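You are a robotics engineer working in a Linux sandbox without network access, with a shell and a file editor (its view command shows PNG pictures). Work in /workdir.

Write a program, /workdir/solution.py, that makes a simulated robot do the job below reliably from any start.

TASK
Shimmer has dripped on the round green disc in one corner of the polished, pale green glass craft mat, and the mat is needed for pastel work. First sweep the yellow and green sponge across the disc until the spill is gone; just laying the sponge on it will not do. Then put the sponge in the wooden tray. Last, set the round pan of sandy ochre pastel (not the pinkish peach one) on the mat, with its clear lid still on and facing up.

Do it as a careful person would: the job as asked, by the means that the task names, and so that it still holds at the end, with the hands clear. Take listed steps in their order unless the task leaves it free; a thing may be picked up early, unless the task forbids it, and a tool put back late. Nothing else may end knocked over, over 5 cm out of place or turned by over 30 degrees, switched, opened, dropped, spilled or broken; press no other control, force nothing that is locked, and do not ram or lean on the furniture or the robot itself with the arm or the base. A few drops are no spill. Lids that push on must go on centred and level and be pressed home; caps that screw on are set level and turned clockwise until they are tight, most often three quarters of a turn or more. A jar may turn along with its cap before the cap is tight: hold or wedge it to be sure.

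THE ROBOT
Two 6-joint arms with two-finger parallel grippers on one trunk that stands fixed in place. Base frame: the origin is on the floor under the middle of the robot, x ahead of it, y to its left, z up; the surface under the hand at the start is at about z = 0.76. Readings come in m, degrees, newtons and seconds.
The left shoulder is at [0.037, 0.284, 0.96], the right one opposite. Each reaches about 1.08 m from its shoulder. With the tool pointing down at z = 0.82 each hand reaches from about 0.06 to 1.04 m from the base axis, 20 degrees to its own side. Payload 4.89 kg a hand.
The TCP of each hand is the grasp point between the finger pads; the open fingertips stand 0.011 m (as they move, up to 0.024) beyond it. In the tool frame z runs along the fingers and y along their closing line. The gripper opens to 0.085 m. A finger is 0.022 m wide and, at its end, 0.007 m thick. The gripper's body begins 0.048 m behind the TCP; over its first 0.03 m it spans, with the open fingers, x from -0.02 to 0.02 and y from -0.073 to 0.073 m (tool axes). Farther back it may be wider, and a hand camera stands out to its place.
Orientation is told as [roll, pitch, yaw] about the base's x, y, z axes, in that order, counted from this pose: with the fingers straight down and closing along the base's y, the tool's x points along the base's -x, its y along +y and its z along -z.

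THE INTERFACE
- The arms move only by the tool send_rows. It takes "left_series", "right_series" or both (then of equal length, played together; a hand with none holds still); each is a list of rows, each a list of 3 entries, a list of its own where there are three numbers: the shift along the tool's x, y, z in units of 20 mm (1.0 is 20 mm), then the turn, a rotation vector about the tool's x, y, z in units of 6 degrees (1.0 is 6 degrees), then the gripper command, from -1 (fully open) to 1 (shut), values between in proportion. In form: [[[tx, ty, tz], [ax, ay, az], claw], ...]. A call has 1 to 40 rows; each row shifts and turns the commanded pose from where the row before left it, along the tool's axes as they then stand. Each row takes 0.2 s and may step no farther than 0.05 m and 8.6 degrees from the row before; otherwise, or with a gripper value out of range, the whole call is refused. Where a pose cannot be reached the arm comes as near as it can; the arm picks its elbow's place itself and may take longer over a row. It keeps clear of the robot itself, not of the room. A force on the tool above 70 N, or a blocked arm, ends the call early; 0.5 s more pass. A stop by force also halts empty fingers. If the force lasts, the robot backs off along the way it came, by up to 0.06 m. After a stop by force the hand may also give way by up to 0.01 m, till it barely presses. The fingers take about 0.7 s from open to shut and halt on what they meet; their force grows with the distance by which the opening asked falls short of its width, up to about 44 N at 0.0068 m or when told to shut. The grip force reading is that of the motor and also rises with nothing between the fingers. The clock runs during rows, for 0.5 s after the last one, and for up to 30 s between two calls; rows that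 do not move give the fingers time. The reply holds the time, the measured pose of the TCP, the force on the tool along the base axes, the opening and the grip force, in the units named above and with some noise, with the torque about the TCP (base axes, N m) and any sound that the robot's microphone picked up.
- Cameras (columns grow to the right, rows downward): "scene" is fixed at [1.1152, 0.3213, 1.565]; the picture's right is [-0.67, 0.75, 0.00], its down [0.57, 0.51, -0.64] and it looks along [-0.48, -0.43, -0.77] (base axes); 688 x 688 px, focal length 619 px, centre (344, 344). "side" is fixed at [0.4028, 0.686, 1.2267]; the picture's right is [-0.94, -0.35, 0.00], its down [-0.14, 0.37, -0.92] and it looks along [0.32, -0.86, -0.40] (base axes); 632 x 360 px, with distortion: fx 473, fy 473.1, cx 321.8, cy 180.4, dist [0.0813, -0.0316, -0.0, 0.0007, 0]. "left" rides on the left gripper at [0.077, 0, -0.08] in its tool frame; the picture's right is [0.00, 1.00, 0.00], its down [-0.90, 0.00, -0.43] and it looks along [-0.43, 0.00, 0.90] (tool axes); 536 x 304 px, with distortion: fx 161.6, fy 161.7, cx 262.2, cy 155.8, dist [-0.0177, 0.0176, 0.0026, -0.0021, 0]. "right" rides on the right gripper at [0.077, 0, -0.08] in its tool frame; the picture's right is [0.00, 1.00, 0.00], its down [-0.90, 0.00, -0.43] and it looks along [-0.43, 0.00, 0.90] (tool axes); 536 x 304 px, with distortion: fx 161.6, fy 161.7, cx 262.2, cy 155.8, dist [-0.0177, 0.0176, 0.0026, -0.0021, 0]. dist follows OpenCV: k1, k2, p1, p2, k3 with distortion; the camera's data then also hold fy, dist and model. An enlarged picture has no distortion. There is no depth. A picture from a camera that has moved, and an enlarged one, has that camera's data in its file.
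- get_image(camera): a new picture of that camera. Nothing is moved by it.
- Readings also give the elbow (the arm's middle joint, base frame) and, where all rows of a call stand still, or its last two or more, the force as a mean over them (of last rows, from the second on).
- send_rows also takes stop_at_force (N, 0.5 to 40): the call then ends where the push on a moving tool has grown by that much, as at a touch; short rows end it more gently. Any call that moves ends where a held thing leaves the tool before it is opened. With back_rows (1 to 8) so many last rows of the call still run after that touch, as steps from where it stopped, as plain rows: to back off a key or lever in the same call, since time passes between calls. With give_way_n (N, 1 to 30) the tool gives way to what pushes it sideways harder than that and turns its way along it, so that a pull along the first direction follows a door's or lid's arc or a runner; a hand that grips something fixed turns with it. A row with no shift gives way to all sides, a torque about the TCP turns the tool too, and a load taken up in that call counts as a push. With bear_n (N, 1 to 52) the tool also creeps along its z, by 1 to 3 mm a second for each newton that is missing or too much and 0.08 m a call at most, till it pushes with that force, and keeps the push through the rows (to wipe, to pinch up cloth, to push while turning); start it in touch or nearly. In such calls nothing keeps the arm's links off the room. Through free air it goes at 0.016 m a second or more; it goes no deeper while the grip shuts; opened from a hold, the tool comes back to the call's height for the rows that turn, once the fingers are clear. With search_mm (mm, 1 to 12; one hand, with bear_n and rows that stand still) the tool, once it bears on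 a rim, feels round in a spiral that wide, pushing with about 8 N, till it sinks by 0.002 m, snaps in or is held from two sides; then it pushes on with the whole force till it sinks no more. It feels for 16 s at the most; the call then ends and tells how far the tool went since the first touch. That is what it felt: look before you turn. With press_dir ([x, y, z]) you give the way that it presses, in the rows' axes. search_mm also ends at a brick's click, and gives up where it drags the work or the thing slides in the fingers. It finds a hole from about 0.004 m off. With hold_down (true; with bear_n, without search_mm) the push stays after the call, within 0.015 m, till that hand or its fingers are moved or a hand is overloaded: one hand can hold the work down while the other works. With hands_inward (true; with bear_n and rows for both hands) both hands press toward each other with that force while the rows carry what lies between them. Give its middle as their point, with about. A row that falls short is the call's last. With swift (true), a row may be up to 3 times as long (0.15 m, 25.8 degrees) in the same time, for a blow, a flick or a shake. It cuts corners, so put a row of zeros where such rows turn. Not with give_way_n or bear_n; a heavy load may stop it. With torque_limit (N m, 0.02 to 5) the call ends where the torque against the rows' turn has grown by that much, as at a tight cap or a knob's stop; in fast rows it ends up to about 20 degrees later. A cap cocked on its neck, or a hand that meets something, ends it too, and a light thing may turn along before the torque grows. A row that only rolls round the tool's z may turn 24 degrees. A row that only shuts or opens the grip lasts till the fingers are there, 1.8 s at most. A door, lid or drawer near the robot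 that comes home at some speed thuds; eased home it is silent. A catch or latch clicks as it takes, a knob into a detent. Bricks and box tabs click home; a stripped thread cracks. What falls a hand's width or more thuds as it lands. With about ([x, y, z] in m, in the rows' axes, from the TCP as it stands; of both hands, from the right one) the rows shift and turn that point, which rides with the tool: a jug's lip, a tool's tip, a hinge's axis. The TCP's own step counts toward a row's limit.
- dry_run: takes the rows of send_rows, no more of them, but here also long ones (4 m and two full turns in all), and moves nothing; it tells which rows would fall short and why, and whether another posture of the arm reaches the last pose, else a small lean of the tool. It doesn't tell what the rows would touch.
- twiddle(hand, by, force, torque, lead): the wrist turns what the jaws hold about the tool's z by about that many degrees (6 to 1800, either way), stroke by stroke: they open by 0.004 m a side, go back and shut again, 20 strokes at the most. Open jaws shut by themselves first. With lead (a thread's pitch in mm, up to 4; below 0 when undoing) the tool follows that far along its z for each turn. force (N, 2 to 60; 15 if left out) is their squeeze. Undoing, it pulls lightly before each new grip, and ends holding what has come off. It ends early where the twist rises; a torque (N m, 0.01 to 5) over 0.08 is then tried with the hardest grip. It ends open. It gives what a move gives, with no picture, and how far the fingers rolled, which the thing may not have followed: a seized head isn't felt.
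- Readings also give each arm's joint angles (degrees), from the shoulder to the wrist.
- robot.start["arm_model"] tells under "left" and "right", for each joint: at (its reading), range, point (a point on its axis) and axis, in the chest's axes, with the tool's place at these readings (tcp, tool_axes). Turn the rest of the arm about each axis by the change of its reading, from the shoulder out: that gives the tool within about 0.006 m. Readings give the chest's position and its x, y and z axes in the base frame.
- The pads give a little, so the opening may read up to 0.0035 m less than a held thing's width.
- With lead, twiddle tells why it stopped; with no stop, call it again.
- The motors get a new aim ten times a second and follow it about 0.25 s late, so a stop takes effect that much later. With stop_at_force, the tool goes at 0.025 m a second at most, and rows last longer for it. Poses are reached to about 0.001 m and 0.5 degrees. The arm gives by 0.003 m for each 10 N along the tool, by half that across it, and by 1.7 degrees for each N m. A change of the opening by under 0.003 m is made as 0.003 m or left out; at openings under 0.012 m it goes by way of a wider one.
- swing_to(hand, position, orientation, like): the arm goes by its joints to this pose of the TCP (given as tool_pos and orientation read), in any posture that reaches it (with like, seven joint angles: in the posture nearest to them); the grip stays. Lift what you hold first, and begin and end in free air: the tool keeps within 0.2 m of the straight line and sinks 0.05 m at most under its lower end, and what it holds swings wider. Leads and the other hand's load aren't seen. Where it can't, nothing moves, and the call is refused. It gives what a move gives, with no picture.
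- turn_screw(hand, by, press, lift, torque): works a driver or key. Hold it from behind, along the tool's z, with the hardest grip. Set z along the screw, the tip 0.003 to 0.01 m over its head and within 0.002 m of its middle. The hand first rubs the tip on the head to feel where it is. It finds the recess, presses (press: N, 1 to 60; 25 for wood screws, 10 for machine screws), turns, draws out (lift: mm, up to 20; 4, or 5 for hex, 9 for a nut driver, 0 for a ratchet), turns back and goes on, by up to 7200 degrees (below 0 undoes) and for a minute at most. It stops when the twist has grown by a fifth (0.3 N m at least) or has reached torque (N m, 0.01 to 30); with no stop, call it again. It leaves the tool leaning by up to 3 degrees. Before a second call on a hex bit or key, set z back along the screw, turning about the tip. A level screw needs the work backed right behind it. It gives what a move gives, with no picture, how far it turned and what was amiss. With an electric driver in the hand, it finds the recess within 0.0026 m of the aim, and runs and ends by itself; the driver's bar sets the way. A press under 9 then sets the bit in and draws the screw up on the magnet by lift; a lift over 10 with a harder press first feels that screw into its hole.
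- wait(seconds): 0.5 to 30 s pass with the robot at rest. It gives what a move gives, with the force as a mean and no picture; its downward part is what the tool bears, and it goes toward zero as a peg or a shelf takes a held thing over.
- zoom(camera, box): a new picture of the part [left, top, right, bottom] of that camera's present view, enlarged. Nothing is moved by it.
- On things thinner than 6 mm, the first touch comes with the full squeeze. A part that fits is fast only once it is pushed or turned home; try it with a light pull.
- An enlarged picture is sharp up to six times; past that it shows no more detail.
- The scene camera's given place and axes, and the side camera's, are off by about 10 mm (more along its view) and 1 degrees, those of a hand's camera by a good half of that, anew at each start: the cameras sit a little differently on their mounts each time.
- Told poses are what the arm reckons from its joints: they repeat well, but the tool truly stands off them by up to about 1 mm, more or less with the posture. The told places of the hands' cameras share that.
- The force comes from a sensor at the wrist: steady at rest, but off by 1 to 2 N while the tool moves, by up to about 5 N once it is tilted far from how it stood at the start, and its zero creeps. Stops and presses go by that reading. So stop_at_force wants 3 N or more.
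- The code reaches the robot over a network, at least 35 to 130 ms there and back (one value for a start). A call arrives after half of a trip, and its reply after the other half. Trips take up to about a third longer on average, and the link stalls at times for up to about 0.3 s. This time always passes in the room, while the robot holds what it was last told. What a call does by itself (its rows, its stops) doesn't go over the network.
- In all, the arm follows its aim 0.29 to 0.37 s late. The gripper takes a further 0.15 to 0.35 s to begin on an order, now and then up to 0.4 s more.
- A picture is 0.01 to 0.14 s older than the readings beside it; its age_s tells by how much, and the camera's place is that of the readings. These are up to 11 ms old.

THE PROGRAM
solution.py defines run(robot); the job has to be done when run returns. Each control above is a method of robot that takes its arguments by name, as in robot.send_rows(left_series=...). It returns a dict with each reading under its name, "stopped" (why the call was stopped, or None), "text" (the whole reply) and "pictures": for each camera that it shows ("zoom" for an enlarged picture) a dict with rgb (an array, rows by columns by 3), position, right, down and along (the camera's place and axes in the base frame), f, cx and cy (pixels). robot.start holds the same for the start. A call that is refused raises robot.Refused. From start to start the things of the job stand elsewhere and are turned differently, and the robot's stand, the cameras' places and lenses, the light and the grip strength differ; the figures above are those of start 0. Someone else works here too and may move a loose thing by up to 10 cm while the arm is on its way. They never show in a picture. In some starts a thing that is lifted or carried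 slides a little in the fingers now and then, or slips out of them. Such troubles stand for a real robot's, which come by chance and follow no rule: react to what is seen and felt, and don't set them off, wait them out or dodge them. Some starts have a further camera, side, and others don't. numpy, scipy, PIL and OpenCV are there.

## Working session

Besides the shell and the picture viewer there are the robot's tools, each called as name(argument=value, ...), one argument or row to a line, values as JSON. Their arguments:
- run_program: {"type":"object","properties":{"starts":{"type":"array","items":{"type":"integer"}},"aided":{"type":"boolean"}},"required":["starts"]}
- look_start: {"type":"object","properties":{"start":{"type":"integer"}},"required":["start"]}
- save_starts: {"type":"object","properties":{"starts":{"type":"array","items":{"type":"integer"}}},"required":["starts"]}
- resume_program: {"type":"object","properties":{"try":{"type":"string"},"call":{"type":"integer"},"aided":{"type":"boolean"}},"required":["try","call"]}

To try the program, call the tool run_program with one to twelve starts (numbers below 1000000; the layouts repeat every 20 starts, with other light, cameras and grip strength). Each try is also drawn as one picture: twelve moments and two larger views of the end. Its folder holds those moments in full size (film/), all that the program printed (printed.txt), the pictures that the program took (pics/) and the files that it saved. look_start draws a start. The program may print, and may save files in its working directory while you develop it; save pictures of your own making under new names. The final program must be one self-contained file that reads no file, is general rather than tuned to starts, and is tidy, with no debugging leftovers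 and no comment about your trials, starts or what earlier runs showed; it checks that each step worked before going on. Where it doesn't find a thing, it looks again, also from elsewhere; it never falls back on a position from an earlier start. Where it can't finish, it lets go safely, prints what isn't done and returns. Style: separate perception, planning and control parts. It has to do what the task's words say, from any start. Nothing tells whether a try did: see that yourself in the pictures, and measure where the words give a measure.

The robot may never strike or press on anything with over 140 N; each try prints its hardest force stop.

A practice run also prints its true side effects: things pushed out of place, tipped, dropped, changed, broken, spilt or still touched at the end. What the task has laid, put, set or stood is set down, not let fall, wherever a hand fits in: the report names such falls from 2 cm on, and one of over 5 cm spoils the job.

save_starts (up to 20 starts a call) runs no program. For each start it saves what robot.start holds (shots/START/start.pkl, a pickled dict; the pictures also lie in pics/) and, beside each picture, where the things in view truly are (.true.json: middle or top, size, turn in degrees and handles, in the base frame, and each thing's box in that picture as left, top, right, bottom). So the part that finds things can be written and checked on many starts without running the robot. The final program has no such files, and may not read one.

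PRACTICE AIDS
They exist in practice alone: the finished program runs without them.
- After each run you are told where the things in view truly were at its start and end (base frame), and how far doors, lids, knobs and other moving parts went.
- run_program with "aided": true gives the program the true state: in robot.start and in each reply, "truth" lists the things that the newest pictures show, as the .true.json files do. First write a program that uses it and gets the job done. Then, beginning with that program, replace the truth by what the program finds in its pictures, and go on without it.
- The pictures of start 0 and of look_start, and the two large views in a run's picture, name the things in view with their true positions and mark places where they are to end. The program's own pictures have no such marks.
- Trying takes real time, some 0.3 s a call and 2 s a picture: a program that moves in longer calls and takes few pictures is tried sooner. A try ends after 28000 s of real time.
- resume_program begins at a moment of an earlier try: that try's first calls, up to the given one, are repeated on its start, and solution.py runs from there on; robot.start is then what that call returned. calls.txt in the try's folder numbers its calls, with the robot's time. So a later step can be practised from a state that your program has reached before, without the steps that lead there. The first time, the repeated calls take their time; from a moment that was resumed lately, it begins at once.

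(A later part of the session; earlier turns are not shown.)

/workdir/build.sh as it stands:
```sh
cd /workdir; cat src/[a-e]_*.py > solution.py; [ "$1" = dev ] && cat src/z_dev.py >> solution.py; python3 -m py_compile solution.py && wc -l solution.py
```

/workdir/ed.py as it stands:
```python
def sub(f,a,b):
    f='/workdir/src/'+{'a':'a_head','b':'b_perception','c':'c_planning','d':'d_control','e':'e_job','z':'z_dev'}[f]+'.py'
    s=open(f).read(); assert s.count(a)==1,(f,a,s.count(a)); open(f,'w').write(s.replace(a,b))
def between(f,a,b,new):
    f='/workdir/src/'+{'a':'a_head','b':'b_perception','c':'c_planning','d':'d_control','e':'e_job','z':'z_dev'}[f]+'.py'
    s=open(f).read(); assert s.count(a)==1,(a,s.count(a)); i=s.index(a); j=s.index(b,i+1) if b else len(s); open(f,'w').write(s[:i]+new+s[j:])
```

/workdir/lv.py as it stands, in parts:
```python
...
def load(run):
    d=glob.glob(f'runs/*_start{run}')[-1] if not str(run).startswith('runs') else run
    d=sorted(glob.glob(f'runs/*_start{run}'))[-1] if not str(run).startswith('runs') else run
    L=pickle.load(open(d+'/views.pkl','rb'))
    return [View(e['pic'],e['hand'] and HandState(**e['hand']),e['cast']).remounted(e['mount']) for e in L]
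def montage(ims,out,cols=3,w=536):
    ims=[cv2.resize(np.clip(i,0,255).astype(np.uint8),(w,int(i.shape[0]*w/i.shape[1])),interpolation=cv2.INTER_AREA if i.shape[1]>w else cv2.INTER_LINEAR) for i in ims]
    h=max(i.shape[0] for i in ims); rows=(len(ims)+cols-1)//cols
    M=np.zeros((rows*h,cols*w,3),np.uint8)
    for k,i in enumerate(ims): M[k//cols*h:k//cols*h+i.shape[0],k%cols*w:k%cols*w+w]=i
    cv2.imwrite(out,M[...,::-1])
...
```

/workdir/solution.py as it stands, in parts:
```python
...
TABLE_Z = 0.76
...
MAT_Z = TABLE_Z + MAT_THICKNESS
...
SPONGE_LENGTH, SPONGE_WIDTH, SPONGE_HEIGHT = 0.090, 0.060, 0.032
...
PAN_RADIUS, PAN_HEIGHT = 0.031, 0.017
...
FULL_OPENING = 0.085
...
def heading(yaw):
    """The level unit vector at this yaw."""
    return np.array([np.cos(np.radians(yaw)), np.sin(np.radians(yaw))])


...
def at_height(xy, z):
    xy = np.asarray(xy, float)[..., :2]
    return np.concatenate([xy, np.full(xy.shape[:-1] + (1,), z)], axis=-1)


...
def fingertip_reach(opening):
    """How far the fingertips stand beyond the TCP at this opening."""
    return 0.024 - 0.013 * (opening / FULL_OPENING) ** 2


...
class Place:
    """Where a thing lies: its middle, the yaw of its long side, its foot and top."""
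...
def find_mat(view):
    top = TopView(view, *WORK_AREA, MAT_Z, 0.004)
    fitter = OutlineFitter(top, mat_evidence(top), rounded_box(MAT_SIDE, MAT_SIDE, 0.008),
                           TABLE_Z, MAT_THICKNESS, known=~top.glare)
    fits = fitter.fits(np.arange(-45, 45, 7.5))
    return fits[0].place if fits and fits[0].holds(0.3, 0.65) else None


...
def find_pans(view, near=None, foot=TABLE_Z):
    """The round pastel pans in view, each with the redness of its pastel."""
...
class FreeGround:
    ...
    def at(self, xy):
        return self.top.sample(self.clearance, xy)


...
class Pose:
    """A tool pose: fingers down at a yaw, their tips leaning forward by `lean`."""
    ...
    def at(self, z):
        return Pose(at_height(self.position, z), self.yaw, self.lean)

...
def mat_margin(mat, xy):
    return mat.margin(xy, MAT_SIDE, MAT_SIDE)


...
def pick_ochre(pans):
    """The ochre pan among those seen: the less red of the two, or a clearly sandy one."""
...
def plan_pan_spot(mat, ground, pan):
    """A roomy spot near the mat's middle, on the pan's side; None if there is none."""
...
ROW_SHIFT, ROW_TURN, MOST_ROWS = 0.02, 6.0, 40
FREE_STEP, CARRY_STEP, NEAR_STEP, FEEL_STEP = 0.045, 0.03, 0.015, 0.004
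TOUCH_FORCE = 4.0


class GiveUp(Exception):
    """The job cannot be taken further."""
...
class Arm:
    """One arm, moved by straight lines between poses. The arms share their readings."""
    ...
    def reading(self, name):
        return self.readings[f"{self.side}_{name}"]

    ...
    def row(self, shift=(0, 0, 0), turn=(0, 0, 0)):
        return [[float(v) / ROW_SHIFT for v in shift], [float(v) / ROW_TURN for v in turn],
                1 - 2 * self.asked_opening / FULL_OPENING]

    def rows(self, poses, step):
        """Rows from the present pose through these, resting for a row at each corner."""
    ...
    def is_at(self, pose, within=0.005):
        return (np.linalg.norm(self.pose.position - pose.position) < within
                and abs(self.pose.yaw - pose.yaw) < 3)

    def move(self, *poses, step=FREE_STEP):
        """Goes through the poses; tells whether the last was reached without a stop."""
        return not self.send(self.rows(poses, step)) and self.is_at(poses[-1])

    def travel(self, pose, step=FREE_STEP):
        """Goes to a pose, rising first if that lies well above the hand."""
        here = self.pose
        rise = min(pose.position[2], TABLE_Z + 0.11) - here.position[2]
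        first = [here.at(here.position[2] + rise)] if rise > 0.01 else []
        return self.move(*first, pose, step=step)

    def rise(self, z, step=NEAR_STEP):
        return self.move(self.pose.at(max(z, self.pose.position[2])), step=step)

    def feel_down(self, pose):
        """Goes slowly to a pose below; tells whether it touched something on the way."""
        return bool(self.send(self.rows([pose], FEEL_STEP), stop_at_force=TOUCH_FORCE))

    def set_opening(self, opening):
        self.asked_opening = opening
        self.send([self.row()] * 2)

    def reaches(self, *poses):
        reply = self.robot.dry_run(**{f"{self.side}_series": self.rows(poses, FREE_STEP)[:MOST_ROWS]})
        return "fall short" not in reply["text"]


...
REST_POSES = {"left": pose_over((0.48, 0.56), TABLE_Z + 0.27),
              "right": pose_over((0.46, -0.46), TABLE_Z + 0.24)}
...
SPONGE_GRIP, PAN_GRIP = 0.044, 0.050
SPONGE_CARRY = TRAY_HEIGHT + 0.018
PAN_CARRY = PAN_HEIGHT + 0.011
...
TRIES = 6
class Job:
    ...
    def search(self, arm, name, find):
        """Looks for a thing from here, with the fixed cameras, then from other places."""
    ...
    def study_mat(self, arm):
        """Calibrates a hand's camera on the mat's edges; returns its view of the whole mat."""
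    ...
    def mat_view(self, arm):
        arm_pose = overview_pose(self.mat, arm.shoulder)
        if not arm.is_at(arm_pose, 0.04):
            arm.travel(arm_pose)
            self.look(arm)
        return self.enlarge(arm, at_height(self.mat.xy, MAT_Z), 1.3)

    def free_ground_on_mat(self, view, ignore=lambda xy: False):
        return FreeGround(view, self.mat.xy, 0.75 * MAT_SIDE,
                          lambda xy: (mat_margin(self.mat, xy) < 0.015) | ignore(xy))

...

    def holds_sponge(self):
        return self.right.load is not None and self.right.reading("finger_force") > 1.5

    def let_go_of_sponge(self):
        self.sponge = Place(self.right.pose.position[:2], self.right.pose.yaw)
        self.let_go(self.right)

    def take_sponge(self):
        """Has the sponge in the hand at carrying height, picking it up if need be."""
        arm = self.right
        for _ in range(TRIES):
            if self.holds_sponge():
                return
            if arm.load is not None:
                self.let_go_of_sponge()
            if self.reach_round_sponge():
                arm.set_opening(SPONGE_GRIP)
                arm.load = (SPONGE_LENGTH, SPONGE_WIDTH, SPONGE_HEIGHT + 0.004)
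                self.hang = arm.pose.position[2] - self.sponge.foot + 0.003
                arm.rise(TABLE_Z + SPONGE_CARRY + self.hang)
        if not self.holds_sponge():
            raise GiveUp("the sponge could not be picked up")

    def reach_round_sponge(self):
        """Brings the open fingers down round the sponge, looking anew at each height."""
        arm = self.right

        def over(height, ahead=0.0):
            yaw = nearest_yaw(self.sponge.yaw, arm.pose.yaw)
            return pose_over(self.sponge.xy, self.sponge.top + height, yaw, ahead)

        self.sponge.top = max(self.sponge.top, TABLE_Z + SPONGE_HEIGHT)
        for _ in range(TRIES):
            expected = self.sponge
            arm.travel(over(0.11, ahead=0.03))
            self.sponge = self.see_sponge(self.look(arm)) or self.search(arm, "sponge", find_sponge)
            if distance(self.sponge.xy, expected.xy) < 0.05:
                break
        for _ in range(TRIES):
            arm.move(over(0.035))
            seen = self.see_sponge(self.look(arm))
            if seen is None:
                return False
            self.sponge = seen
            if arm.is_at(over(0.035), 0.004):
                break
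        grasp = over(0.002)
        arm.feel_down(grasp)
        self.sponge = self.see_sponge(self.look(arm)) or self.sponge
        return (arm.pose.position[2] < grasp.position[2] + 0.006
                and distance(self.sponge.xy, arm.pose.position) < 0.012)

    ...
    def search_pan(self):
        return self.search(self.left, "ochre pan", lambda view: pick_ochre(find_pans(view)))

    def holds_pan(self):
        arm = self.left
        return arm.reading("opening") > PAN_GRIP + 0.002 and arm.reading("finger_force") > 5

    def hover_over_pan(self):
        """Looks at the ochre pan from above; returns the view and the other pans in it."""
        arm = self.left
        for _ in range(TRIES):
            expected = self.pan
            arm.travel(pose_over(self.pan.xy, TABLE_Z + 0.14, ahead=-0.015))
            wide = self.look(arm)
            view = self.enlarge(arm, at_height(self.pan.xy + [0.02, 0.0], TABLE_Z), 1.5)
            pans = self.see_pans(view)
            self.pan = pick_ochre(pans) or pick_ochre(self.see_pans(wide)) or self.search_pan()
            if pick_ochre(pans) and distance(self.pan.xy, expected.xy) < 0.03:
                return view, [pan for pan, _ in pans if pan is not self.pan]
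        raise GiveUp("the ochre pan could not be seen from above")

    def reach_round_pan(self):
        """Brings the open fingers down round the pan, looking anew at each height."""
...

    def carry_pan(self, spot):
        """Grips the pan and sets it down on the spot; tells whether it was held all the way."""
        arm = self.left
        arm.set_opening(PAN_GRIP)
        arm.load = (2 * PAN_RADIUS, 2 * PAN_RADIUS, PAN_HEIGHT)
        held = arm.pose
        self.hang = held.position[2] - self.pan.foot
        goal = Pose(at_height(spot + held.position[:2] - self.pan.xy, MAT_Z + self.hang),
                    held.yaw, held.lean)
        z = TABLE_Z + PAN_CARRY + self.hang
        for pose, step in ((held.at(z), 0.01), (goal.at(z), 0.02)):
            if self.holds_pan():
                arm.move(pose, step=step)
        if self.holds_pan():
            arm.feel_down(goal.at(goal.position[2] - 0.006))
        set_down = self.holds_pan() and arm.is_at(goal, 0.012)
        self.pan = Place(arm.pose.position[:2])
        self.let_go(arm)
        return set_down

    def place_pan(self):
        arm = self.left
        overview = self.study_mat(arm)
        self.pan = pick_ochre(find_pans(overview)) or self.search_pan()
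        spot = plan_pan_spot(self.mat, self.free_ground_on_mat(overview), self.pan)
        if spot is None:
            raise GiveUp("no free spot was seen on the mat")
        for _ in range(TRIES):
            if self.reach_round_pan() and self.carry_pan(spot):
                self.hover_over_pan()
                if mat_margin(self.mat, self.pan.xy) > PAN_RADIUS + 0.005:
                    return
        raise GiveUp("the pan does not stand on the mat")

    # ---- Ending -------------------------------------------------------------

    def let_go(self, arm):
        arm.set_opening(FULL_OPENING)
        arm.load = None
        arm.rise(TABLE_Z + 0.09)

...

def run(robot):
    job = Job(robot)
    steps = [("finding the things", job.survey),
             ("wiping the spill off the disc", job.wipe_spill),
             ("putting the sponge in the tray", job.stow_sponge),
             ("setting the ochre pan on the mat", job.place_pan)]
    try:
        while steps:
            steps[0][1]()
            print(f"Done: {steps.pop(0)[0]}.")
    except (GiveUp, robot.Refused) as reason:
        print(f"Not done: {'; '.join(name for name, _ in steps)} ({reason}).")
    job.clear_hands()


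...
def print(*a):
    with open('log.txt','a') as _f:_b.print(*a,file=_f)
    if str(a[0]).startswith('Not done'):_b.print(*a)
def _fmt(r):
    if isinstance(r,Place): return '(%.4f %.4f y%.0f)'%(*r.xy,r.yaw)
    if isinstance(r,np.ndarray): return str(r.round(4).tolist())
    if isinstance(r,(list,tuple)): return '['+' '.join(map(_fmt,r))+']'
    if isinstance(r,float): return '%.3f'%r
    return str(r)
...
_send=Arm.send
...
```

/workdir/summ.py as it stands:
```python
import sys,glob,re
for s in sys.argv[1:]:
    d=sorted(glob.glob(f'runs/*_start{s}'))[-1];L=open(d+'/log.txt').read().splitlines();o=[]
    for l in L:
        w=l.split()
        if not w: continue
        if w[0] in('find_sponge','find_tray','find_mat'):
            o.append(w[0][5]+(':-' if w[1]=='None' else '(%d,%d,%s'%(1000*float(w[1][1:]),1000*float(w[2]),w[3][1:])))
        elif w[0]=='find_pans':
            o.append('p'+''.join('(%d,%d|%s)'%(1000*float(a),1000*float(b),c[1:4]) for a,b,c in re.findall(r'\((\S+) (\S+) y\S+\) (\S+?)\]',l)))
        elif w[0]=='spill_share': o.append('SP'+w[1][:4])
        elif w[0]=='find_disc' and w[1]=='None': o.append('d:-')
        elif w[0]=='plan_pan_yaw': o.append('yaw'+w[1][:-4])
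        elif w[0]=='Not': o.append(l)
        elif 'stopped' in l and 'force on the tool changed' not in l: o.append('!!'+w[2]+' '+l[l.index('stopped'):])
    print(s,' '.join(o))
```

```bash
cd /workdir && grep " r \(sweep\|carry_sp\|take\|lay\)" runs/008_start45/log.txt | cut -c1-150; echo; grep " r \(sweep\|carry_sp\|take\|lay\)" runs/008_start53/log.txt | cut -c1-150; python3 - <<'EOF'
from lv import *
a=load(45);b=load(53)
montage([a[8].rgb,a[10].rgb,a[12].rgb,b[8].rgb,b[10].rgb,b[12].rgb],'v/a.png',3,536)
EOF
```

```text
t24.9 r take_sponge 2 [0.37, -0.0365, 0.7959] [0.2, -0.2, -24.1] F [-0.2, -0.1, 4.8] op 0.0447 6.9  
t26.3 r take_sponge 3 [0.3696, -0.0365, 0.8372] [-0.1, 0.1, -24.1] F [-0.1, 0.2, -0.3] op 0.0445 4.9  
t29.4 r carry_sponge 12 [0.613, -0.2822, 0.8395] [0.0, -0.1, -89.5] F [-0.3, 0.6, 0.0] op 0.0445 5.4  
t31.1 r carry_sponge 4 [0.6118, -0.1794, 0.8391] [-0.1, 0.0, -90.0] F [-0.1, 0.0, 0.0] op 0.0445 4.7  
t32.2 r sweep 2 [0.6123, -0.1797, 0.8152] [-0.1, 0.1, -90.0] F [0.0, 0.3, 0.3] op 0.0445 4.6  
t34.0 r sweep 7 [0.6125, -0.1798, 0.8038] [0.0, 0.1, -90.0] F [0.0, -0.1, 2.2] op 0.0455 5.4 {'stop_at_force': 4.0} stopped in row 6 (right hand): the
t39.5 r sweep 24 [0.6042, -0.2139, 0.7997] [0.5, 0.1, -89.9] F [0.0, 3.6, 5.6] op 0.0447 7.0 {'bear_n': 6.0} 
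t45.0 r sweep 24 [0.6112, -0.1793, 0.7995] [-0.2, 0.0, -89.8] F [0.2, 3.8, 5.7] op 0.0447 6.9 {'bear_n': 6.0} 
t47.0 r sweep 3 [0.6112, -0.1811, 0.8364] [0.1, -0.4, -89.8] F [-0.1, 0.1, -0.2] op 0.0536 2.1  
t49.3 r carry_sponge 4 [0.6122, -0.2831, 0.8381] [0.1, 0.1, -89.7] F [-0.2, 0.3, 0.0] op 0.0452 5.2  
t53.3 r carry_sponge 15 [0.4318, -0.3309, 0.8399] [0.0, 0.2, 18.5] F [0.3, 0.3, 0.1] op 0.0452 5.9  
t55.1 r carry_sponge 5 [0.3571, -0.2051, 0.8391] [0.0, -0.2, 18.4] F [-0.2, 0.0, 0.0] op 0.0452 5.0  
t58.1 r lay_sponge_down 13 [0.3573, -0.2055, 0.8044] [0.1, -0.1, 18.4] F [-0.2, 0.0, 2.0] op 0.0455 5.7 {'stop_at_force': 4.0} stopped in row 12 (righ

t27.3 r take_sponge 2 [0.3922, -0.023, 0.7955] [0.0, 0.0, 82.2] F [-0.5, -0.9, 5.2] op 0.046 6.7  
t29.2 r take_sponge 3 [0.3914, -0.0239, 0.8362] [-0.1, -0.1, 82.2] F [-0.3, -0.1, -0.4] op 0.0364 7.6  
t32.1 r carry_sponge 10 [0.6618, -0.1183, 0.8365] [0.3, 0.0, 89.8] F [-0.3, -0.2, -0.1] op 0.046 5.2  
t33.9 r carry_sponge 3 [0.6624, -0.1801, 0.8395] [0.1, 0.0, 90.3] F [-0.3, -0.1, 0.0] op 0.046 5.3  
t35.0 r sweep 2 [0.6621, -0.18, 0.8147] [0.2, 0.0, 90.3] F [-0.7, -0.7, 0.6] op 0.046 5.1  
t36.9 r sweep 7 [0.6626, -0.1798, 0.8023] [-0.7, 0.0, 90.3] F [-0.7, 0.3, 3.0] op 0.0451 6.6 {'stop_at_force': 4.0} stopped in row 6 (right hand): the
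t42.4 r sweep 24 [0.654, -0.2141, 0.7987] [0.1, -0.2, 90.3] F [0.0, 3.3, 5.2] op 0.0456 7.3 {'bear_n': 6.0} 
t47.9 r sweep 24 [0.6613, -0.1803, 0.7988] [0.1, -0.2, 90.3] F [-0.3, 3.1, 5.9] op 0.0456 7.6 {'bear_n': 6.0} 
t49.2 r sweep 3 [0.6608, -0.1825, 0.8356] [0.2, 0.1, 90.3] F [0.8, -0.6, -0.3] op 0.0449 5.3  
t50.6 r carry_sponge 3 [0.6616, -0.1171, 0.8386] [0.0, 0.0, 90.3] F [0.3, -0.2, 0.0] op 0.0449 5.5  
t54.0 r carry_sponge 11 [0.4007, -0.2966, 0.8387] [-0.1, -0.1, 24.6] F [0.5, 0.2, -0.1] op 0.0449 5.2  
t55.9 r carry_sponge 5 [0.4324, -0.4376, 0.8388] [0.0, -0.1, 24.7] F [0.0, 0.0, -0.1] op 0.0449 4.7  
t58.8 r lay_sponge_down 13 [0.4324, -0.4371, 0.8039] [-0.1, 0.0, 24.7] F [0.9, -1.1, 1.9] op 0.0451 6.4 {'stop_at_force': 4.0} stopped in row 12 (righ
```

View /workdir/v/a.png

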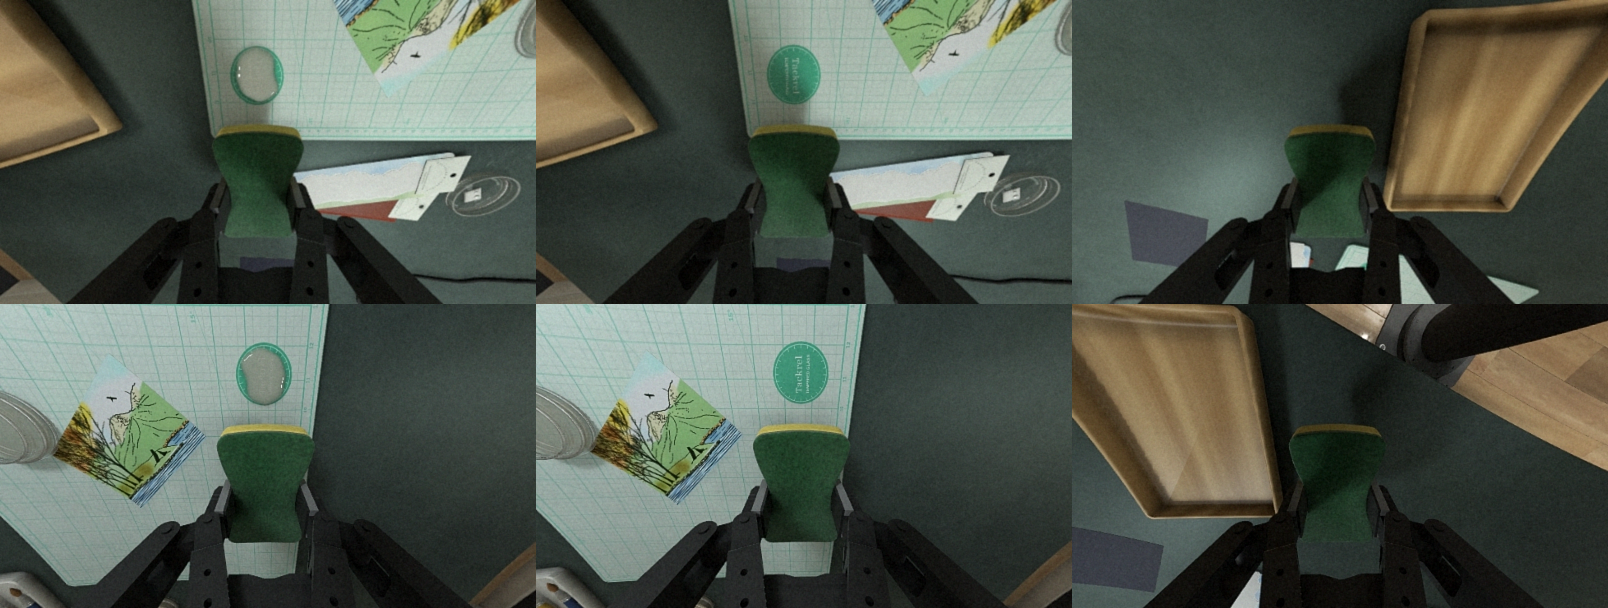

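```bash
cd /workdir && python3 - <<'EOF'
from ed import *
sub('d','TOUCH_FORCE = 4.0\n','TOUCH_FORCE, HOLD_FORCE = 4.0, 1.5\n')
sub('d','''    def reaches(self, *poses):
        reply = self.robot.dry_run(**{f"{self.side}_series": self.rows(poses, FREE_STEP)[:MOST_ROWS]})
        return "fall short" not in reply["text"]
''','''    def feels_load(self):
        """Whether something is between the fingers; a slack grip is read a second time."""
        if self.reading("finger_force") < HOLD_FORCE:
            self.readings.update(self.robot.wait(seconds=1.0))
        return self.reading("finger_force") >= HOLD_FORCE

    def let_go(self):
        """Opens the fingers and lifts them clear; returns the place where they opened."""
        place = Place(self.pose.position[:2], self.pose.yaw)
        self.set_opening(FULL_OPENING)
        self.load = None
        self.rise(TABLE_Z + 0.09)
        return place

    def reaches(self, *poses):
        series = {f"{self.side}_series": self.rows(poses, FREE_STEP)[:MOST_ROWS]}
        return "fall short" not in self.robot.dry_run(**series)["text"]
''')
between('e','    def holds_sponge(self):','    def reach_round_sponge','''    def holds_sponge(self):
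        """Whether the sponge is in the hand; a lost one is looked for under the hand first."""
        if self.right.load is not None and not self.right.feels_load():
            self.sponge = self.right.let_go()
        return self.right.load is not None

    def take_sponge(self):
        """Has the sponge in the hand at carrying height, picking it up if need be."""
        arm = self.right
        for _ in range(TRIES):
            if not self.holds_sponge() and self.reach_round_sponge():
                arm.set_opening(SPONGE_GRIP)
                arm.load = (SPONGE_LENGTH, SPONGE_WIDTH, SPONGE_HEIGHT + 0.004)
                self.hang = arm.pose.position[2] - self.sponge.foot + 0.003
                arm.rise(TABLE_Z + SPONGE_CARRY + self.hang)
            if self.holds_sponge():
                return
        raise GiveUp("the sponge could not be picked up")

''')
sub('e','            self.let_go_of_sponge()\n','            self.sponge = arm.let_go()\n')
between('e','    def holds_pan(self):','    def hover_over_pan','')
between('e','    def carry_pan(self, spot):','def run(robot)','''    def carry_pan(self, spot):
        """Grips the pan and lowers it onto the spot; tells whether it was held till it stood."""
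        arm = self.left
        arm.set_opening(PAN_GRIP)
        arm.load = (2 * PAN_RADIUS, 2 * PAN_RADIUS, PAN_HEIGHT)
        held = arm.pose
        hang = held.position[2] - self.pan.foot
        goal = Pose(at_height(spot + held.position[:2] - self.pan.xy, MAT_Z + hang),
                    held.yaw, held.lean)
        z = TABLE_Z + PAN_CARRY + hang
        for pose, step in ((held.at(z), 0.01), (goal.at(z), 0.02)):
            if not arm.feels_load():
                return False
            arm.move(pose, step=step)
        if not arm.feels_load():
            return False
        arm.feel_down(goal.at(goal.position[2] - 0.006))
        return arm.feels_load() and arm.is_at(goal, 0.012)

    def place_pan(self):
        arm = self.left
        overview = self.study_mat(arm)
        self.pan = pick_ochre(find_pans(overview)) or self.search_pan()
        spot = plan_pan_spot(self.mat, self.free_ground_on_mat(overview), self.pan)
        if spot is None:
            raise GiveUp("no free spot was seen on the mat")
        for _ in range(TRIES + 2):
            if self.reach_round_pan():
                set_down = self.carry_pan(spot)
                self.pan = arm.let_go()
                if set_down and self.pan_is_on_mat():
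                    return
        raise GiveUp("the pan does not stand on the mat")

    def pan_is_on_mat(self):
        """Looks from above whether the pan shows its pastel and stands wholly on the mat."""
        self.hover_over_pan()
        self.mat = find_mat(self.mat_view(self.left)) or self.search(self.left, "mat", find_mat)
        return mat_margin(self.mat, self.pan.xy) > PAN_RADIUS + 0.005

    # ---- Ending -------------------------------------------------------------

    def clear_hands(self):
        """Sets down whatever is still held and takes both hands away from the table."""
        for arm in (self.right, self.left):
            if arm.load is not None:
                arm.feel_down(arm.pose.at(TABLE_Z + fingertip_reach(arm.reading("opening"))))
                arm.let_go()
            if not arm.is_at(REST_POSES[arm.side], 0.02):
                arm.travel(REST_POSES[arm.side])


''')
EOF
cat > src/z_inj.py <<'EOF'

# ---- fault injection (development only)
_run2=run
def run(robot):
    rng=np.random.default_rng(int(np.asarray(robot.start['pictures']['scene']['rgb']).sum())+SEED)
    def shift(a0=0,a1=360): return rng.uniform(0.03,0.1)*heading(rng.uniform(a0,a1))
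    plan=dict(sp_k=int(rng.integers(0,5)),sp_d=shift(),tr_k=int(rng.integers(0,4)),tr_d=shift(),pan_k=int(rng.integers(0,4)),pan_d=shift(80,280),
              drop_sp=int(rng.integers(1,7)),f_sp=rng.uniform(0.1,0.9),drop_pan=int(rng.integers(0,3)),f_pan=rng.uniform(0.0,0.7))
    plan.update(FORCE)
    print('Not done INJ',{k:_fmt(v) for k,v in plan.items()}) if 0 else print('INJ',{k:_fmt(v) for k,v in plan.items()})
    n=dict(sp=0,tr=0,pan=0,cs=0,cp=0);G=globals()
    def fake(name,key):
        f=G[name]
        def g(*a,**k):
            r=f(*a,**k)
            if r is not None:
                n[key]+=1
                if n[key]<=plan[key+'_k']:
                    r.xy=r.xy+plan[key+'_d'];print('   FAKE',key)
            return r
        G[name]=g
    fake('find_sponge','sp');fake('find_tray','tr')
    fp=G['find_pans']
    def fp2(*a,**k):
        r=fp(*a,**k);n['pan']+=1
        if n['pan']<=plan['pan_k']:
            for p,red in r:
                if red<0.145:p.xy=p.xy+plan['pan_d']
            print('   FAKE pan')
        return r
    G['find_pans']=fp2
    send=Arm.send
    def s2(self,rows,**o):
        f=_sys._getframe(1)
        while 'self' not in f.f_locals or isinstance(f.f_locals['self'],Arm):f=f.f_back
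        name=f.f_code.co_name;hit=None
        if name=='carry_sponge':
            n['cs']+=1;hit=plan['f_sp'] if n['cs']==plan['drop_sp'] else None
        if name=='carry_pan' and len(rows)>2 and not o:
            n['cp']+=1;hit=plan['f_pan'] if n['cp']==2 and plan['drop_pan'] else None
        if hit is None:
            r=_send(self,rows,**o)
            print('t%.1f'%self.readings['t'],self.side[0],name,len(rows),self.reading('tool_pos'),self.reading('orientation'),'F',self.reading('ft_force'),'op',self.reading('opening'),self.reading('finger_force'),o or '',(r or '')[:90]);return r
        k=int(hit*len(rows));rows=[list(r) for r in rows[:k+2]]
        for r in rows[k:]:r[2]=-0.8
        _send(self,rows);_send(self,[self.row()]*2);print('   DROP',name,self.reading('tool_pos'));return 'dropped'
    Arm.send=s2
    _run2(robot)
EOF
cat > inj.sh <<'EOF'
cd /workdir; bash build.sh dev; printf "\nSEED=$1\nFORCE=dict($2)\n" >> solution.py; cat src/z_inj.py >> solution.py
EOF
sed -i "s/        elif w\[0\]=='Not'/        elif w[0] in('FAKE','DROP'): o.append('<'+''.join(w)+'>')\n        elif w[0]=='Not'/" summ.py; bash inj.sh 0 ""
```

```text
1199 solution.py
```

run_program(
  starts=[20,21,22,23,24,25,26,28],
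  aided=true,
)

```text
start 20: the program ran to its end; ended at 116 s after 87 calls; force stops 0; side effects: none; picture: runs/009_start20/film.png
truly, at the start (base frame, m): sponge middle [0.603, 0.069, 0.776]; wooden drying tray top [0.536, -0.431, 0.765], turned -127.0 degrees; ochre pastel pan middle [0.901, 0.227, 0.767], turned -4.0 degrees; glass craft mat middle [0.84, -0.033, 0.762], turned -90.0 degrees; fine red paintbrush middle [0.56, 0.37, 0.762], turned -90.0 degrees; navy card middle [0.74, -0.47, 0.76], turned -4.0 degrees; wooden drying tray middle [0.536, -0.431, 0.771], turned -127.0 degrees; red rubber stamp strip middle [0.827, -0.294, 0.762], turned -99.0 degrees; cloud stencil pack middle [0.822, -0.274, 0.764], turned -81.0 degrees; empty cellophane sleeve middle [0.792, 0.299, 0.76], its own corners [[0.719, 0.324, 0.76], [0.739, 0.242, 0.761], [0.865, 0.273, 0.762], [0.845, 0.356, 0.762]], 100% lying open; ochre pastel lid middle [0.901, 0.227, 0.772], turned -4.0 degrees; blue card offcut middle [0.715, 0.47, 0.76], turned 14.0 degrees; landscape card middle [0.848, -0.088, 0.767], turned -136.0 degrees
truly, at the end (base frame, m): sponge middle [0.501, -0.359, 0.798]; wooden drying tray top [0.536, -0.431, 0.765], turned -127.0 degrees; ochre pastel pan middle [0.901, 0.227, 0.767], turned -4.0 degrees; glass craft mat middle [0.84, -0.033, 0.762], turned -90.0 degrees; wooden drying tray middle [0.536, -0.431, 0.771], turned -127.0 degrees; fine red paintbrush middle [0.56, 0.37, 0.762], turned -90.0 degrees; blue card offcut middle [0.715, 0.47, 0.76], turned 14.0 degrees; navy card middle [0.74, -0.47, 0.76], turned -4.0 degrees; yellow card offcut middle [0.74, 0.61, 0.76], turned 0.0 degrees; blue wiping cloth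 middle [0.7, -0.75, 0.761], its own corners [[0.625, -0.688, 0.761], [0.639, -0.823, 0.761], [0.773, -0.81, 0.761], [0.758, -0.676, 0.761]], 100% lying open
truly, parts that move: heat tool switch slides from 0 (shut) to 12 (open) mm: 0 at the start, 0 to 0 on the way, 0 at the end
Not done: putting the sponge in the tray; setting the ochre pan on the mat (the sponge could not be picked up).

start 21: the program ran to its end; ended at 160 s after 116 calls; force stops 0; side effects: none; picture: runs/009_start21/film.png
truly, at the start (base frame, m): sponge middle [0.458, 0.215, 0.776]; wooden drying tray top [0.39, -0.319, 0.765], turned -36.0 degrees; ochre pastel pan middle [0.851, 0.277, 0.767], turned -4.0 degrees; glass craft mat middle [0.79, 0.017, 0.762], turned -90.0 degrees; red rubber stamp strip middle [0.777, -0.244, 0.762], turned -99.0 degrees; cloud stencil pack middle [0.772, -0.224, 0.764], turned -81.0 degrees; navy card middle [0.69, -0.42, 0.76], turned -4.0 degrees; wooden drying tray middle [0.39, -0.319, 0.771], turned -36.0 degrees; landscape card middle [0.798, -0.038, 0.767], turned -136.0 degrees; empty cellophane sleeve middle [0.742, 0.349, 0.76], its own corners [[0.669, 0.374, 0.76], [0.689, 0.292, 0.761], [0.815, 0.323, 0.762], [0.795, 0.406, 0.762]], 100% lying open; fine red paintbrush middle [0.51, 0.42, 0.762], turned -90.0 degrees; small glaze swatch middle [0.933, -0.236, 0.763], turned -62.0 degrees; clear pot lid middle [0.935, -0.233, 0.765], turned 136.0 degrees; clear shimmer pot middle [0.892, -0.058, 0.775], turned -90.0 degrees; ochre pastel lid middle [0.851, 0.277, 0.772], turned -4.0 degrees
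truly, at the end (base frame, m): sponge middle [0.389, -0.319, 0.781]; wooden drying tray top [0.39, -0.319, 0.765], turned -36.0 degrees; ochre pastel pan middle [0.769, 0.085, 0.772], turned -4.0 degrees; glass craft mat middle [0.79, 0.017, 0.762], turned -90.0 degrees; wooden drying tray middle [0.39, -0.319, 0.771], turned -36.0 degrees; fine red paintbrush middle [0.51, 0.42, 0.762], turned -90.0 degrees; blue card offcut middle [0.665, 0.52, 0.76], turned 14.0 degrees; navy card middle [0.69, -0.42, 0.76], turned -4.0 degrees; yellow card offcut middle [0.69, 0.66, 0.76], turned 0.0 degrees; blue wiping cloth middle [0.65, -0.7, 0.761], its own corners [[0.575, -0.638, 0.761], [0.589, -0.773, 0.761], [0.723, -0.76, 0.761], [0.708, -0.626, 0.761]], 100% lying open; empty cellophane sleeve middle [0.742, 0.349, 0.76], its own corners [[0.669, 0.374, 0.76], [0.689, 0.292, 0.761], [0.815, 0.323, 0.762], [0.795, 0.406, 0.762]], 100% lying open; red rubber stamp strip middle [0.777, -0.244, 0.762], turned -99.0 degrees

start 22: the program ran to its end; ended at 165 s after 123 calls; force stops 0; side effects: none; picture: runs/009_start22/film.png
truly, at the start (base frame, m): sponge middle [0.452, 0.128, 0.776]; wooden drying tray top [0.483, -0.299, 0.765], turned 103.0 degrees; ochre pastel pan middle [0.901, 0.177, 0.767], turned -4.0 degrees; glass craft mat middle [0.84, -0.083, 0.762], turned -90.0 degrees; wooden drying tray middle [0.483, -0.299, 0.771], turned 103.0 degrees; red rubber stamp strip middle [0.827, -0.344, 0.762], turned -99.0 degrees; cloud stencil pack middle [0.822, -0.324, 0.764], turned -81.0 degrees; fine red paintbrush middle [0.56, 0.32, 0.762], turned -90.0 degrees; navy card middle [0.74, -0.52, 0.76], turned -4.0 degrees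; landscape card middle [0.848, -0.138, 0.767], turned -136.0 degrees; empty cellophane sleeve middle [0.792, 0.249, 0.76], its own corners [[0.719, 0.274, 0.76], [0.739, 0.192, 0.761], [0.865, 0.223, 0.762], [0.845, 0.306, 0.762]], 100% lying open; blue card offcut middle [0.715, 0.42, 0.76], turned 14.0 degrees; ochre pastel lid middle [0.901, 0.177, 0.772], turned -4.0 degrees; clear shimmer pot middle [0.942, -0.158, 0.775], turned -90.0 degrees
truly, at the end (base frame, m): sponge middle [0.483, -0.294, 0.781]; wooden drying tray top [0.483, -0.299, 0.765], turned 103.0 degrees; ochre pastel pan middle [0.822, -0.013, 0.772], turned -1.0 degrees; glass craft mat middle [0.84, -0.083, 0.762], turned -90.0 degrees; wooden drying tray middle [0.483, -0.299, 0.771], turned 103.0 degrees; fine red paintbrush middle [0.56, 0.32, 0.762], turned -90.0 degrees; yellow card offcut middle [0.74, 0.56, 0.76], turned 0.0 degrees; navy card middle [0.74, -0.52, 0.76], turned -4.0 degrees; blue card offcut middle [0.715, 0.42, 0.76], turned 14.0 degrees; red rubber stamp strip middle [0.827, -0.344, 0.762], turned -99.0 degrees

start 23: the program ran to its end; ended at 119 s after 95 calls; force stops 0; side effects: none; picture: runs/009_start23/film.png
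truly, at the start (base frame, m): sponge middle [0.356, -0.037, 0.776]; wooden drying tray top [0.383, -0.285, 0.765], turned 162.0 degrees; ochre pastel pan middle [0.851, 0.227, 0.767], turned -4.0 degrees; glass craft mat middle [0.79, -0.033, 0.762], turned -90.0 degrees; wooden drying tray middle [0.383, -0.285, 0.771], turned 162.0 degrees; empty cellophane sleeve middle [0.742, 0.299, 0.76], its own corners [[0.669, 0.324, 0.76], [0.689, 0.242, 0.761], [0.815, 0.273, 0.762], [0.795, 0.356, 0.762]], 100% lying open; ochre pastel lid middle [0.851, 0.227, 0.772], turned -4.0 degrees; red rubber stamp strip middle [0.777, -0.294, 0.762], turned -99.0 degrees; cloud stencil pack middle [0.772, -0.274, 0.764], turned -81.0 degrees; fine red paintbrush middle [0.51, 0.37, 0.762], turned -90.0 degrees; navy card middle [0.69, -0.47, 0.76], turned -4.0 degrees; blue card offcut middle [0.665, 0.47, 0.76], turned 14.0 degrees; peach pastel lid middle [0.942, 0.233, 0.772], turned 13.0 degrees; peach pastel pan middle [0.942, 0.233, 0.767], turned 13.0 degrees; landscape card middle [0.798, -0.088, 0.767], turned -136.0 degrees
truly, at the end (base frame, m): sponge middle [0.385, -0.282, 0.781]; wooden drying tray top [0.387, -0.281, 0.765], turned 161.0 degrees; ochre pastel pan middle [0.767, 0.034, 0.772], turned -4.0 degrees; glass craft mat middle [0.79, -0.033, 0.762], turned -90.0 degrees; wooden drying tray middle [0.387, -0.281, 0.771], turned 161.0 degrees; fine red paintbrush middle [0.51, 0.37, 0.762], turned -90.0 degrees; navy card middle [0.69, -0.47, 0.76], turned -4.0 degrees; blue card offcut middle [0.665, 0.47, 0.76], turned 14.0 degrees; yellow card offcut middle [0.69, 0.61, 0.76], turned 0.0 degrees; blue wiping cloth middle [0.65, -0.75, 0.761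], its own corners [[0.575, -0.688, 0.761], [0.589, -0.823, 0.761], [0.723, -0.81, 0.761], [0.708, -0.676, 0.761]], 100% lying open; red rubber stamp strip middle [0.777, -0.294, 0.762], turned -99.0 degrees; cloud stencil pack middle [0.772, -0.274, 0.764], turned -81.0 degrees

start 24: the program ran to its end; ended at 148 s after 105 calls; force stops 0; side effects: none; picture: runs/009_start24/film.png
truly, at the start (base frame, m): sponge middle [0.3, -0.07, 0.776]; wooden drying tray top [0.461, -0.033, 0.765], turned -79.0 degrees; ochre pastel pan middle [0.801, 0.177, 0.767], turned -4.0 degrees; glass craft mat middle [0.74, -0.083, 0.762], turned -90.0 degrees; red rubber stamp strip middle [0.727, -0.344, 0.762], turned -99.0 degrees; cloud stencil pack middle [0.722, -0.324, 0.764], turned -81.0 degrees; empty cellophane sleeve middle [0.692, 0.249, 0.76], its own corners [[0.619, 0.274, 0.76], [0.639, 0.192, 0.761], [0.765, 0.223, 0.762], [0.745, 0.306, 0.762]], 100% lying open; ochre pastel lid middle [0.801, 0.177, 0.772], turned -4.0 degrees; navy card middle [0.64, -0.52, 0.76], turned -4.0 degrees; blue card offcut middle [0.615, 0.42, 0.76], turned 14.0 degrees; fine red paintbrush middle [0.46, 0.32, 0.762], turned -90.0 degrees; landscape card middle [0.748, -0.138, 0.767], turned -136.0 degrees; small glaze swatch middle [0.883, -0.336, 0.763], turned -62.0 degrees; clear pot lid middle [0.885, -0.333, 0.765], turned 136.0 degrees; peach pastel lid middle [0.892, 0.183, 0.772], turned 13.0 degrees; peach pastel pan middle [0.892, 0.183, 0.767], turned 13.0 degrees
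truly, at the end (base frame, m): sponge middle [0.462, -0.033, 0.781]; wooden drying tray top [0.461, -0.033, 0.765], turned -79.0 degrees; ochre pastel pan middle [0.729, -0.013, 0.772], turned -3.0 degrees; glass craft mat middle [0.74, -0.083, 0.762], turned -90.0 degrees; navy card middle [0.64, -0.52, 0.76], turned -4.0 degrees; yellow card offcut middle [0.64, 0.56, 0.76], turned 0.0 degrees; blue card offcut middle [0.615, 0.42, 0.76], turned 14.0 degrees; fine red paintbrush middle [0.46, 0.32, 0.762], turned -90.0 degrees; red rubber stamp strip middle [0.727, -0.344, 0.762], turned -99.0 degrees; cloud stencil pack middle [0.722, -0.324, 0.764], turned -81.0 degrees; blue wiping cloth middle [0.6, -0.8, 0.761], its own corners [[0.525, -0.738, 0.761], [0.539, -0.873, 0.761], [0.673, -0.86, 0.761], [0.658, -0.726, 0.761]], 100% lying open
truly, parts that move: heat tool switch slides from 0 (shut) to 12 (open) mm: 0 at the start, 0 to 0 on the way, 0 at the end

start 25: the program ran to its end; ended at 196 s after 158 calls; force stops 0; side effects: none; picture: runs/009_start25/film.png
truly, at the start (base frame, m): sponge middle [0.37, -0.038, 0.776]; wooden drying tray top [0.359, -0.206, 0.765], turned 18.0 degrees; ochre pastel pan middle [0.801, 0.177, 0.767], turned -4.0 degrees; glass craft mat middle [0.74, -0.083, 0.762], turned -90.0 degrees; empty cellophane sleeve middle [0.692, 0.249, 0.76], its own corners [[0.619, 0.274, 0.76], [0.639, 0.192, 0.761], [0.765, 0.224, 0.762], [0.745, 0.306, 0.762]], 100% lying open; ochre pastel lid middle [0.801, 0.177, 0.772], turned -4.0 degrees; red rubber stamp strip middle [0.727, -0.344, 0.762], turned -99.0 degrees; cloud stencil pack middle [0.722, -0.324, 0.764], turned -81.0 degrees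; wooden drying tray middle [0.359, -0.206, 0.771], turned 18.0 degrees; fine red paintbrush middle [0.46, 0.32, 0.762], turned -90.0 degrees; peach pastel lid middle [0.892, 0.183, 0.772], turned 13.0 degrees; navy card middle [0.64, -0.52, 0.76], turned -4.0 degrees; peach pastel pan middle [0.892, 0.183, 0.767], turned 13.0 degrees; landscape card middle [0.748, -0.138, 0.767], turned -136.0 degrees; blue card offcut middle [0.615, 0.42, 0.76], turned 14.0 degrees; blank card middle [0.84, 0.375, 0.76], turned -2.0 degrees
truly, at the end (base frame, m): sponge middle [0.369, -0.207, 0.781]; wooden drying tray top [0.375, -0.197, 0.765], turned 19.0 degrees; ochre pastel pan middle [0.723, -0.009, 0.772], turned -1.0 degrees; glass craft mat middle [0.74, -0.083, 0.762], turned -90.0 degrees; navy card middle [0.64, -0.52, 0.76], turned -4.0 degrees; yellow card offcut middle [0.64, 0.56, 0.76], turned 0.0 degrees; blue card offcut middle [0.615, 0.42, 0.76], turned 14.0 degrees; fine red paintbrush middle [0.46, 0.32, 0.762], turned -90.0 degrees; wooden drying tray middle [0.375, -0.197, 0.771], turned 19.0 degrees; red rubber stamp strip middle [0.727, -0.344, 0.762], turned -99.0 degrees; cloud stencil pack middle [0.722, -0.324, 0.764], turned -81.0 degrees; blue wiping cloth middle [0.6, -0.8, 0.761], its own corners [[0.525, -0.738, 0.761], [0.539, -0.873, 0.761], [0.673, -0.86, 0.761], [0.659, -0.725, 0.761]], 100% lying open

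start 26: the program ran to its end; ended at 130 s after 97 calls; force stops 0; side effects: none; picture: runs/009_start26/film.png
truly, at the start (base frame, m): sponge middle [0.612, -0.056, 0.776]; wooden drying tray top [0.453, -0.213, 0.765], turned -177.0 degrees; ochre pastel pan middle [0.901, 0.177, 0.767], turned -4.0 degrees; glass craft mat middle [0.84, -0.083, 0.762], turned -90.0 degrees; wooden drying tray middle [0.453, -0.213, 0.771], turned -177.0 degrees; fine red paintbrush middle [0.56, 0.32, 0.762], turned -90.0 degrees; red rubber stamp strip middle [0.827, -0.344, 0.762], turned -99.0 degrees; navy card middle [0.74, -0.52, 0.76], turned -4.0 degrees; cloud stencil pack middle [0.822, -0.324, 0.764], turned -81.0 degrees; empty cellophane sleeve middle [0.792, 0.249, 0.76], its own corners [[0.719, 0.274, 0.76], [0.739, 0.192, 0.761], [0.865, 0.223, 0.762], [0.845, 0.306, 0.762]], 100% lying open; landscape card middle [0.848, -0.138, 0.767], turned -136.0 degrees; blue card offcut middle [0.715, 0.42, 0.76], turned 14.0 degrees
truly, at the end (base frame, m): sponge middle [0.456, -0.213, 0.781]; wooden drying tray top [0.453, -0.213, 0.765], turned -177.0 degrees; ochre pastel pan middle [0.839, -0.006, 0.772], turned -4.0 degrees; glass craft mat middle [0.84, -0.083, 0.762], turned -90.0 degrees; wooden drying tray middle [0.453, -0.213, 0.771], turned -177.0 degrees; fine red paintbrush middle [0.56, 0.32, 0.762], turned -90.0 degrees; navy card middle [0.74, -0.52, 0.76], turned -4.0 degrees; yellow card offcut middle [0.74, 0.56, 0.76], turned 0.0 degrees; blue card offcut middle [0.715, 0.42, 0.76], turned 14.0 degrees; red rubber stamp strip middle [0.827, -0.344, 0.762], turned -99.0 degrees

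start 28: the program ran to its end; ended at 144 s after 117 calls; force stops 0; side effects: none; picture: runs/009_start28/film.png
truly, at the start (base frame, m): sponge middle [0.413, 0.25, 0.776]; wooden drying tray top [0.398, 0.05, 0.765], turned 120.0 degrees; ochre pastel pan middle [0.851, 0.277, 0.767], turned -4.0 degrees; glass craft mat middle [0.79, 0.017, 0.762], turned -90.0 degrees; empty cellophane sleeve middle [0.742, 0.349, 0.76], its own corners [[0.669, 0.374, 0.76], [0.689, 0.292, 0.761], [0.815, 0.323, 0.762], [0.795, 0.406, 0.762]], 100% lying open; fine red paintbrush middle [0.51, 0.42, 0.762], turned -90.0 degrees; blue card offcut middle [0.665, 0.52, 0.76], turned 14.0 degrees; ochre pastel lid middle [0.851, 0.277, 0.772], turned -4.0 degrees; blank card middle [0.89, 0.475, 0.76], turned -2.0 degrees; yellow card offcut middle [0.69, 0.66, 0.76], turned 0.0 degrees; wooden drying tray middle [0.398, 0.05, 0.771], turned 120.0 degrees; peach pastel lid middle [0.942, 0.283, 0.772], turned 13.0 degrees; peach pastel pan middle [0.942, 0.283, 0.767], turned 13.0 degrees; landscape card middle [0.798, -0.038, 0.767], turned -136.0 degrees; cloud stencil pack middle [0.772, -0.224, 0.764], turned -81.0 degrees; red rubber stamp strip middle [0.777, -0.244, 0.762], turned -99.0 degrees
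truly, at the end (base frame, m): sponge middle [0.398, 0.048, 0.781]; wooden drying tray top [0.398, 0.05, 0.765], turned 120.0 degrees; ochre pastel pan middle [0.771, 0.086, 0.772], turned -1.0 degrees; glass craft mat middle [0.79, 0.017, 0.762], turned -90.0 degrees; fine red paintbrush middle [0.51, 0.42, 0.762], turned -90.0 degrees; blue card offcut middle [0.665, 0.52, 0.76], turned 14.0 degrees; navy card middle [0.69, -0.42, 0.76], turned -4.0 degrees; yellow card offcut middle [0.69, 0.66, 0.76], turned 0.0 degrees; blue wiping cloth middle [0.65, -0.7, 0.761], its own corners [[0.575, -0.638, 0.761], [0.589, -0.773, 0.761], [0.723, -0.76, 0.761], [0.708, -0.626, 0.761]], 100% lying open; empty cellophane sleeve middle [0.742, 0.349, 0.76], its own corners [[0.669, 0.374, 0.76], [0.689, 0.292, 0.761], [0.815, 0.323, 0.762], [0.795, 0.406, 0.762]], 100% lying open; red rubber stamp strip middle [0.777, -0.244, 0.762], turned -99.0 degrees
```

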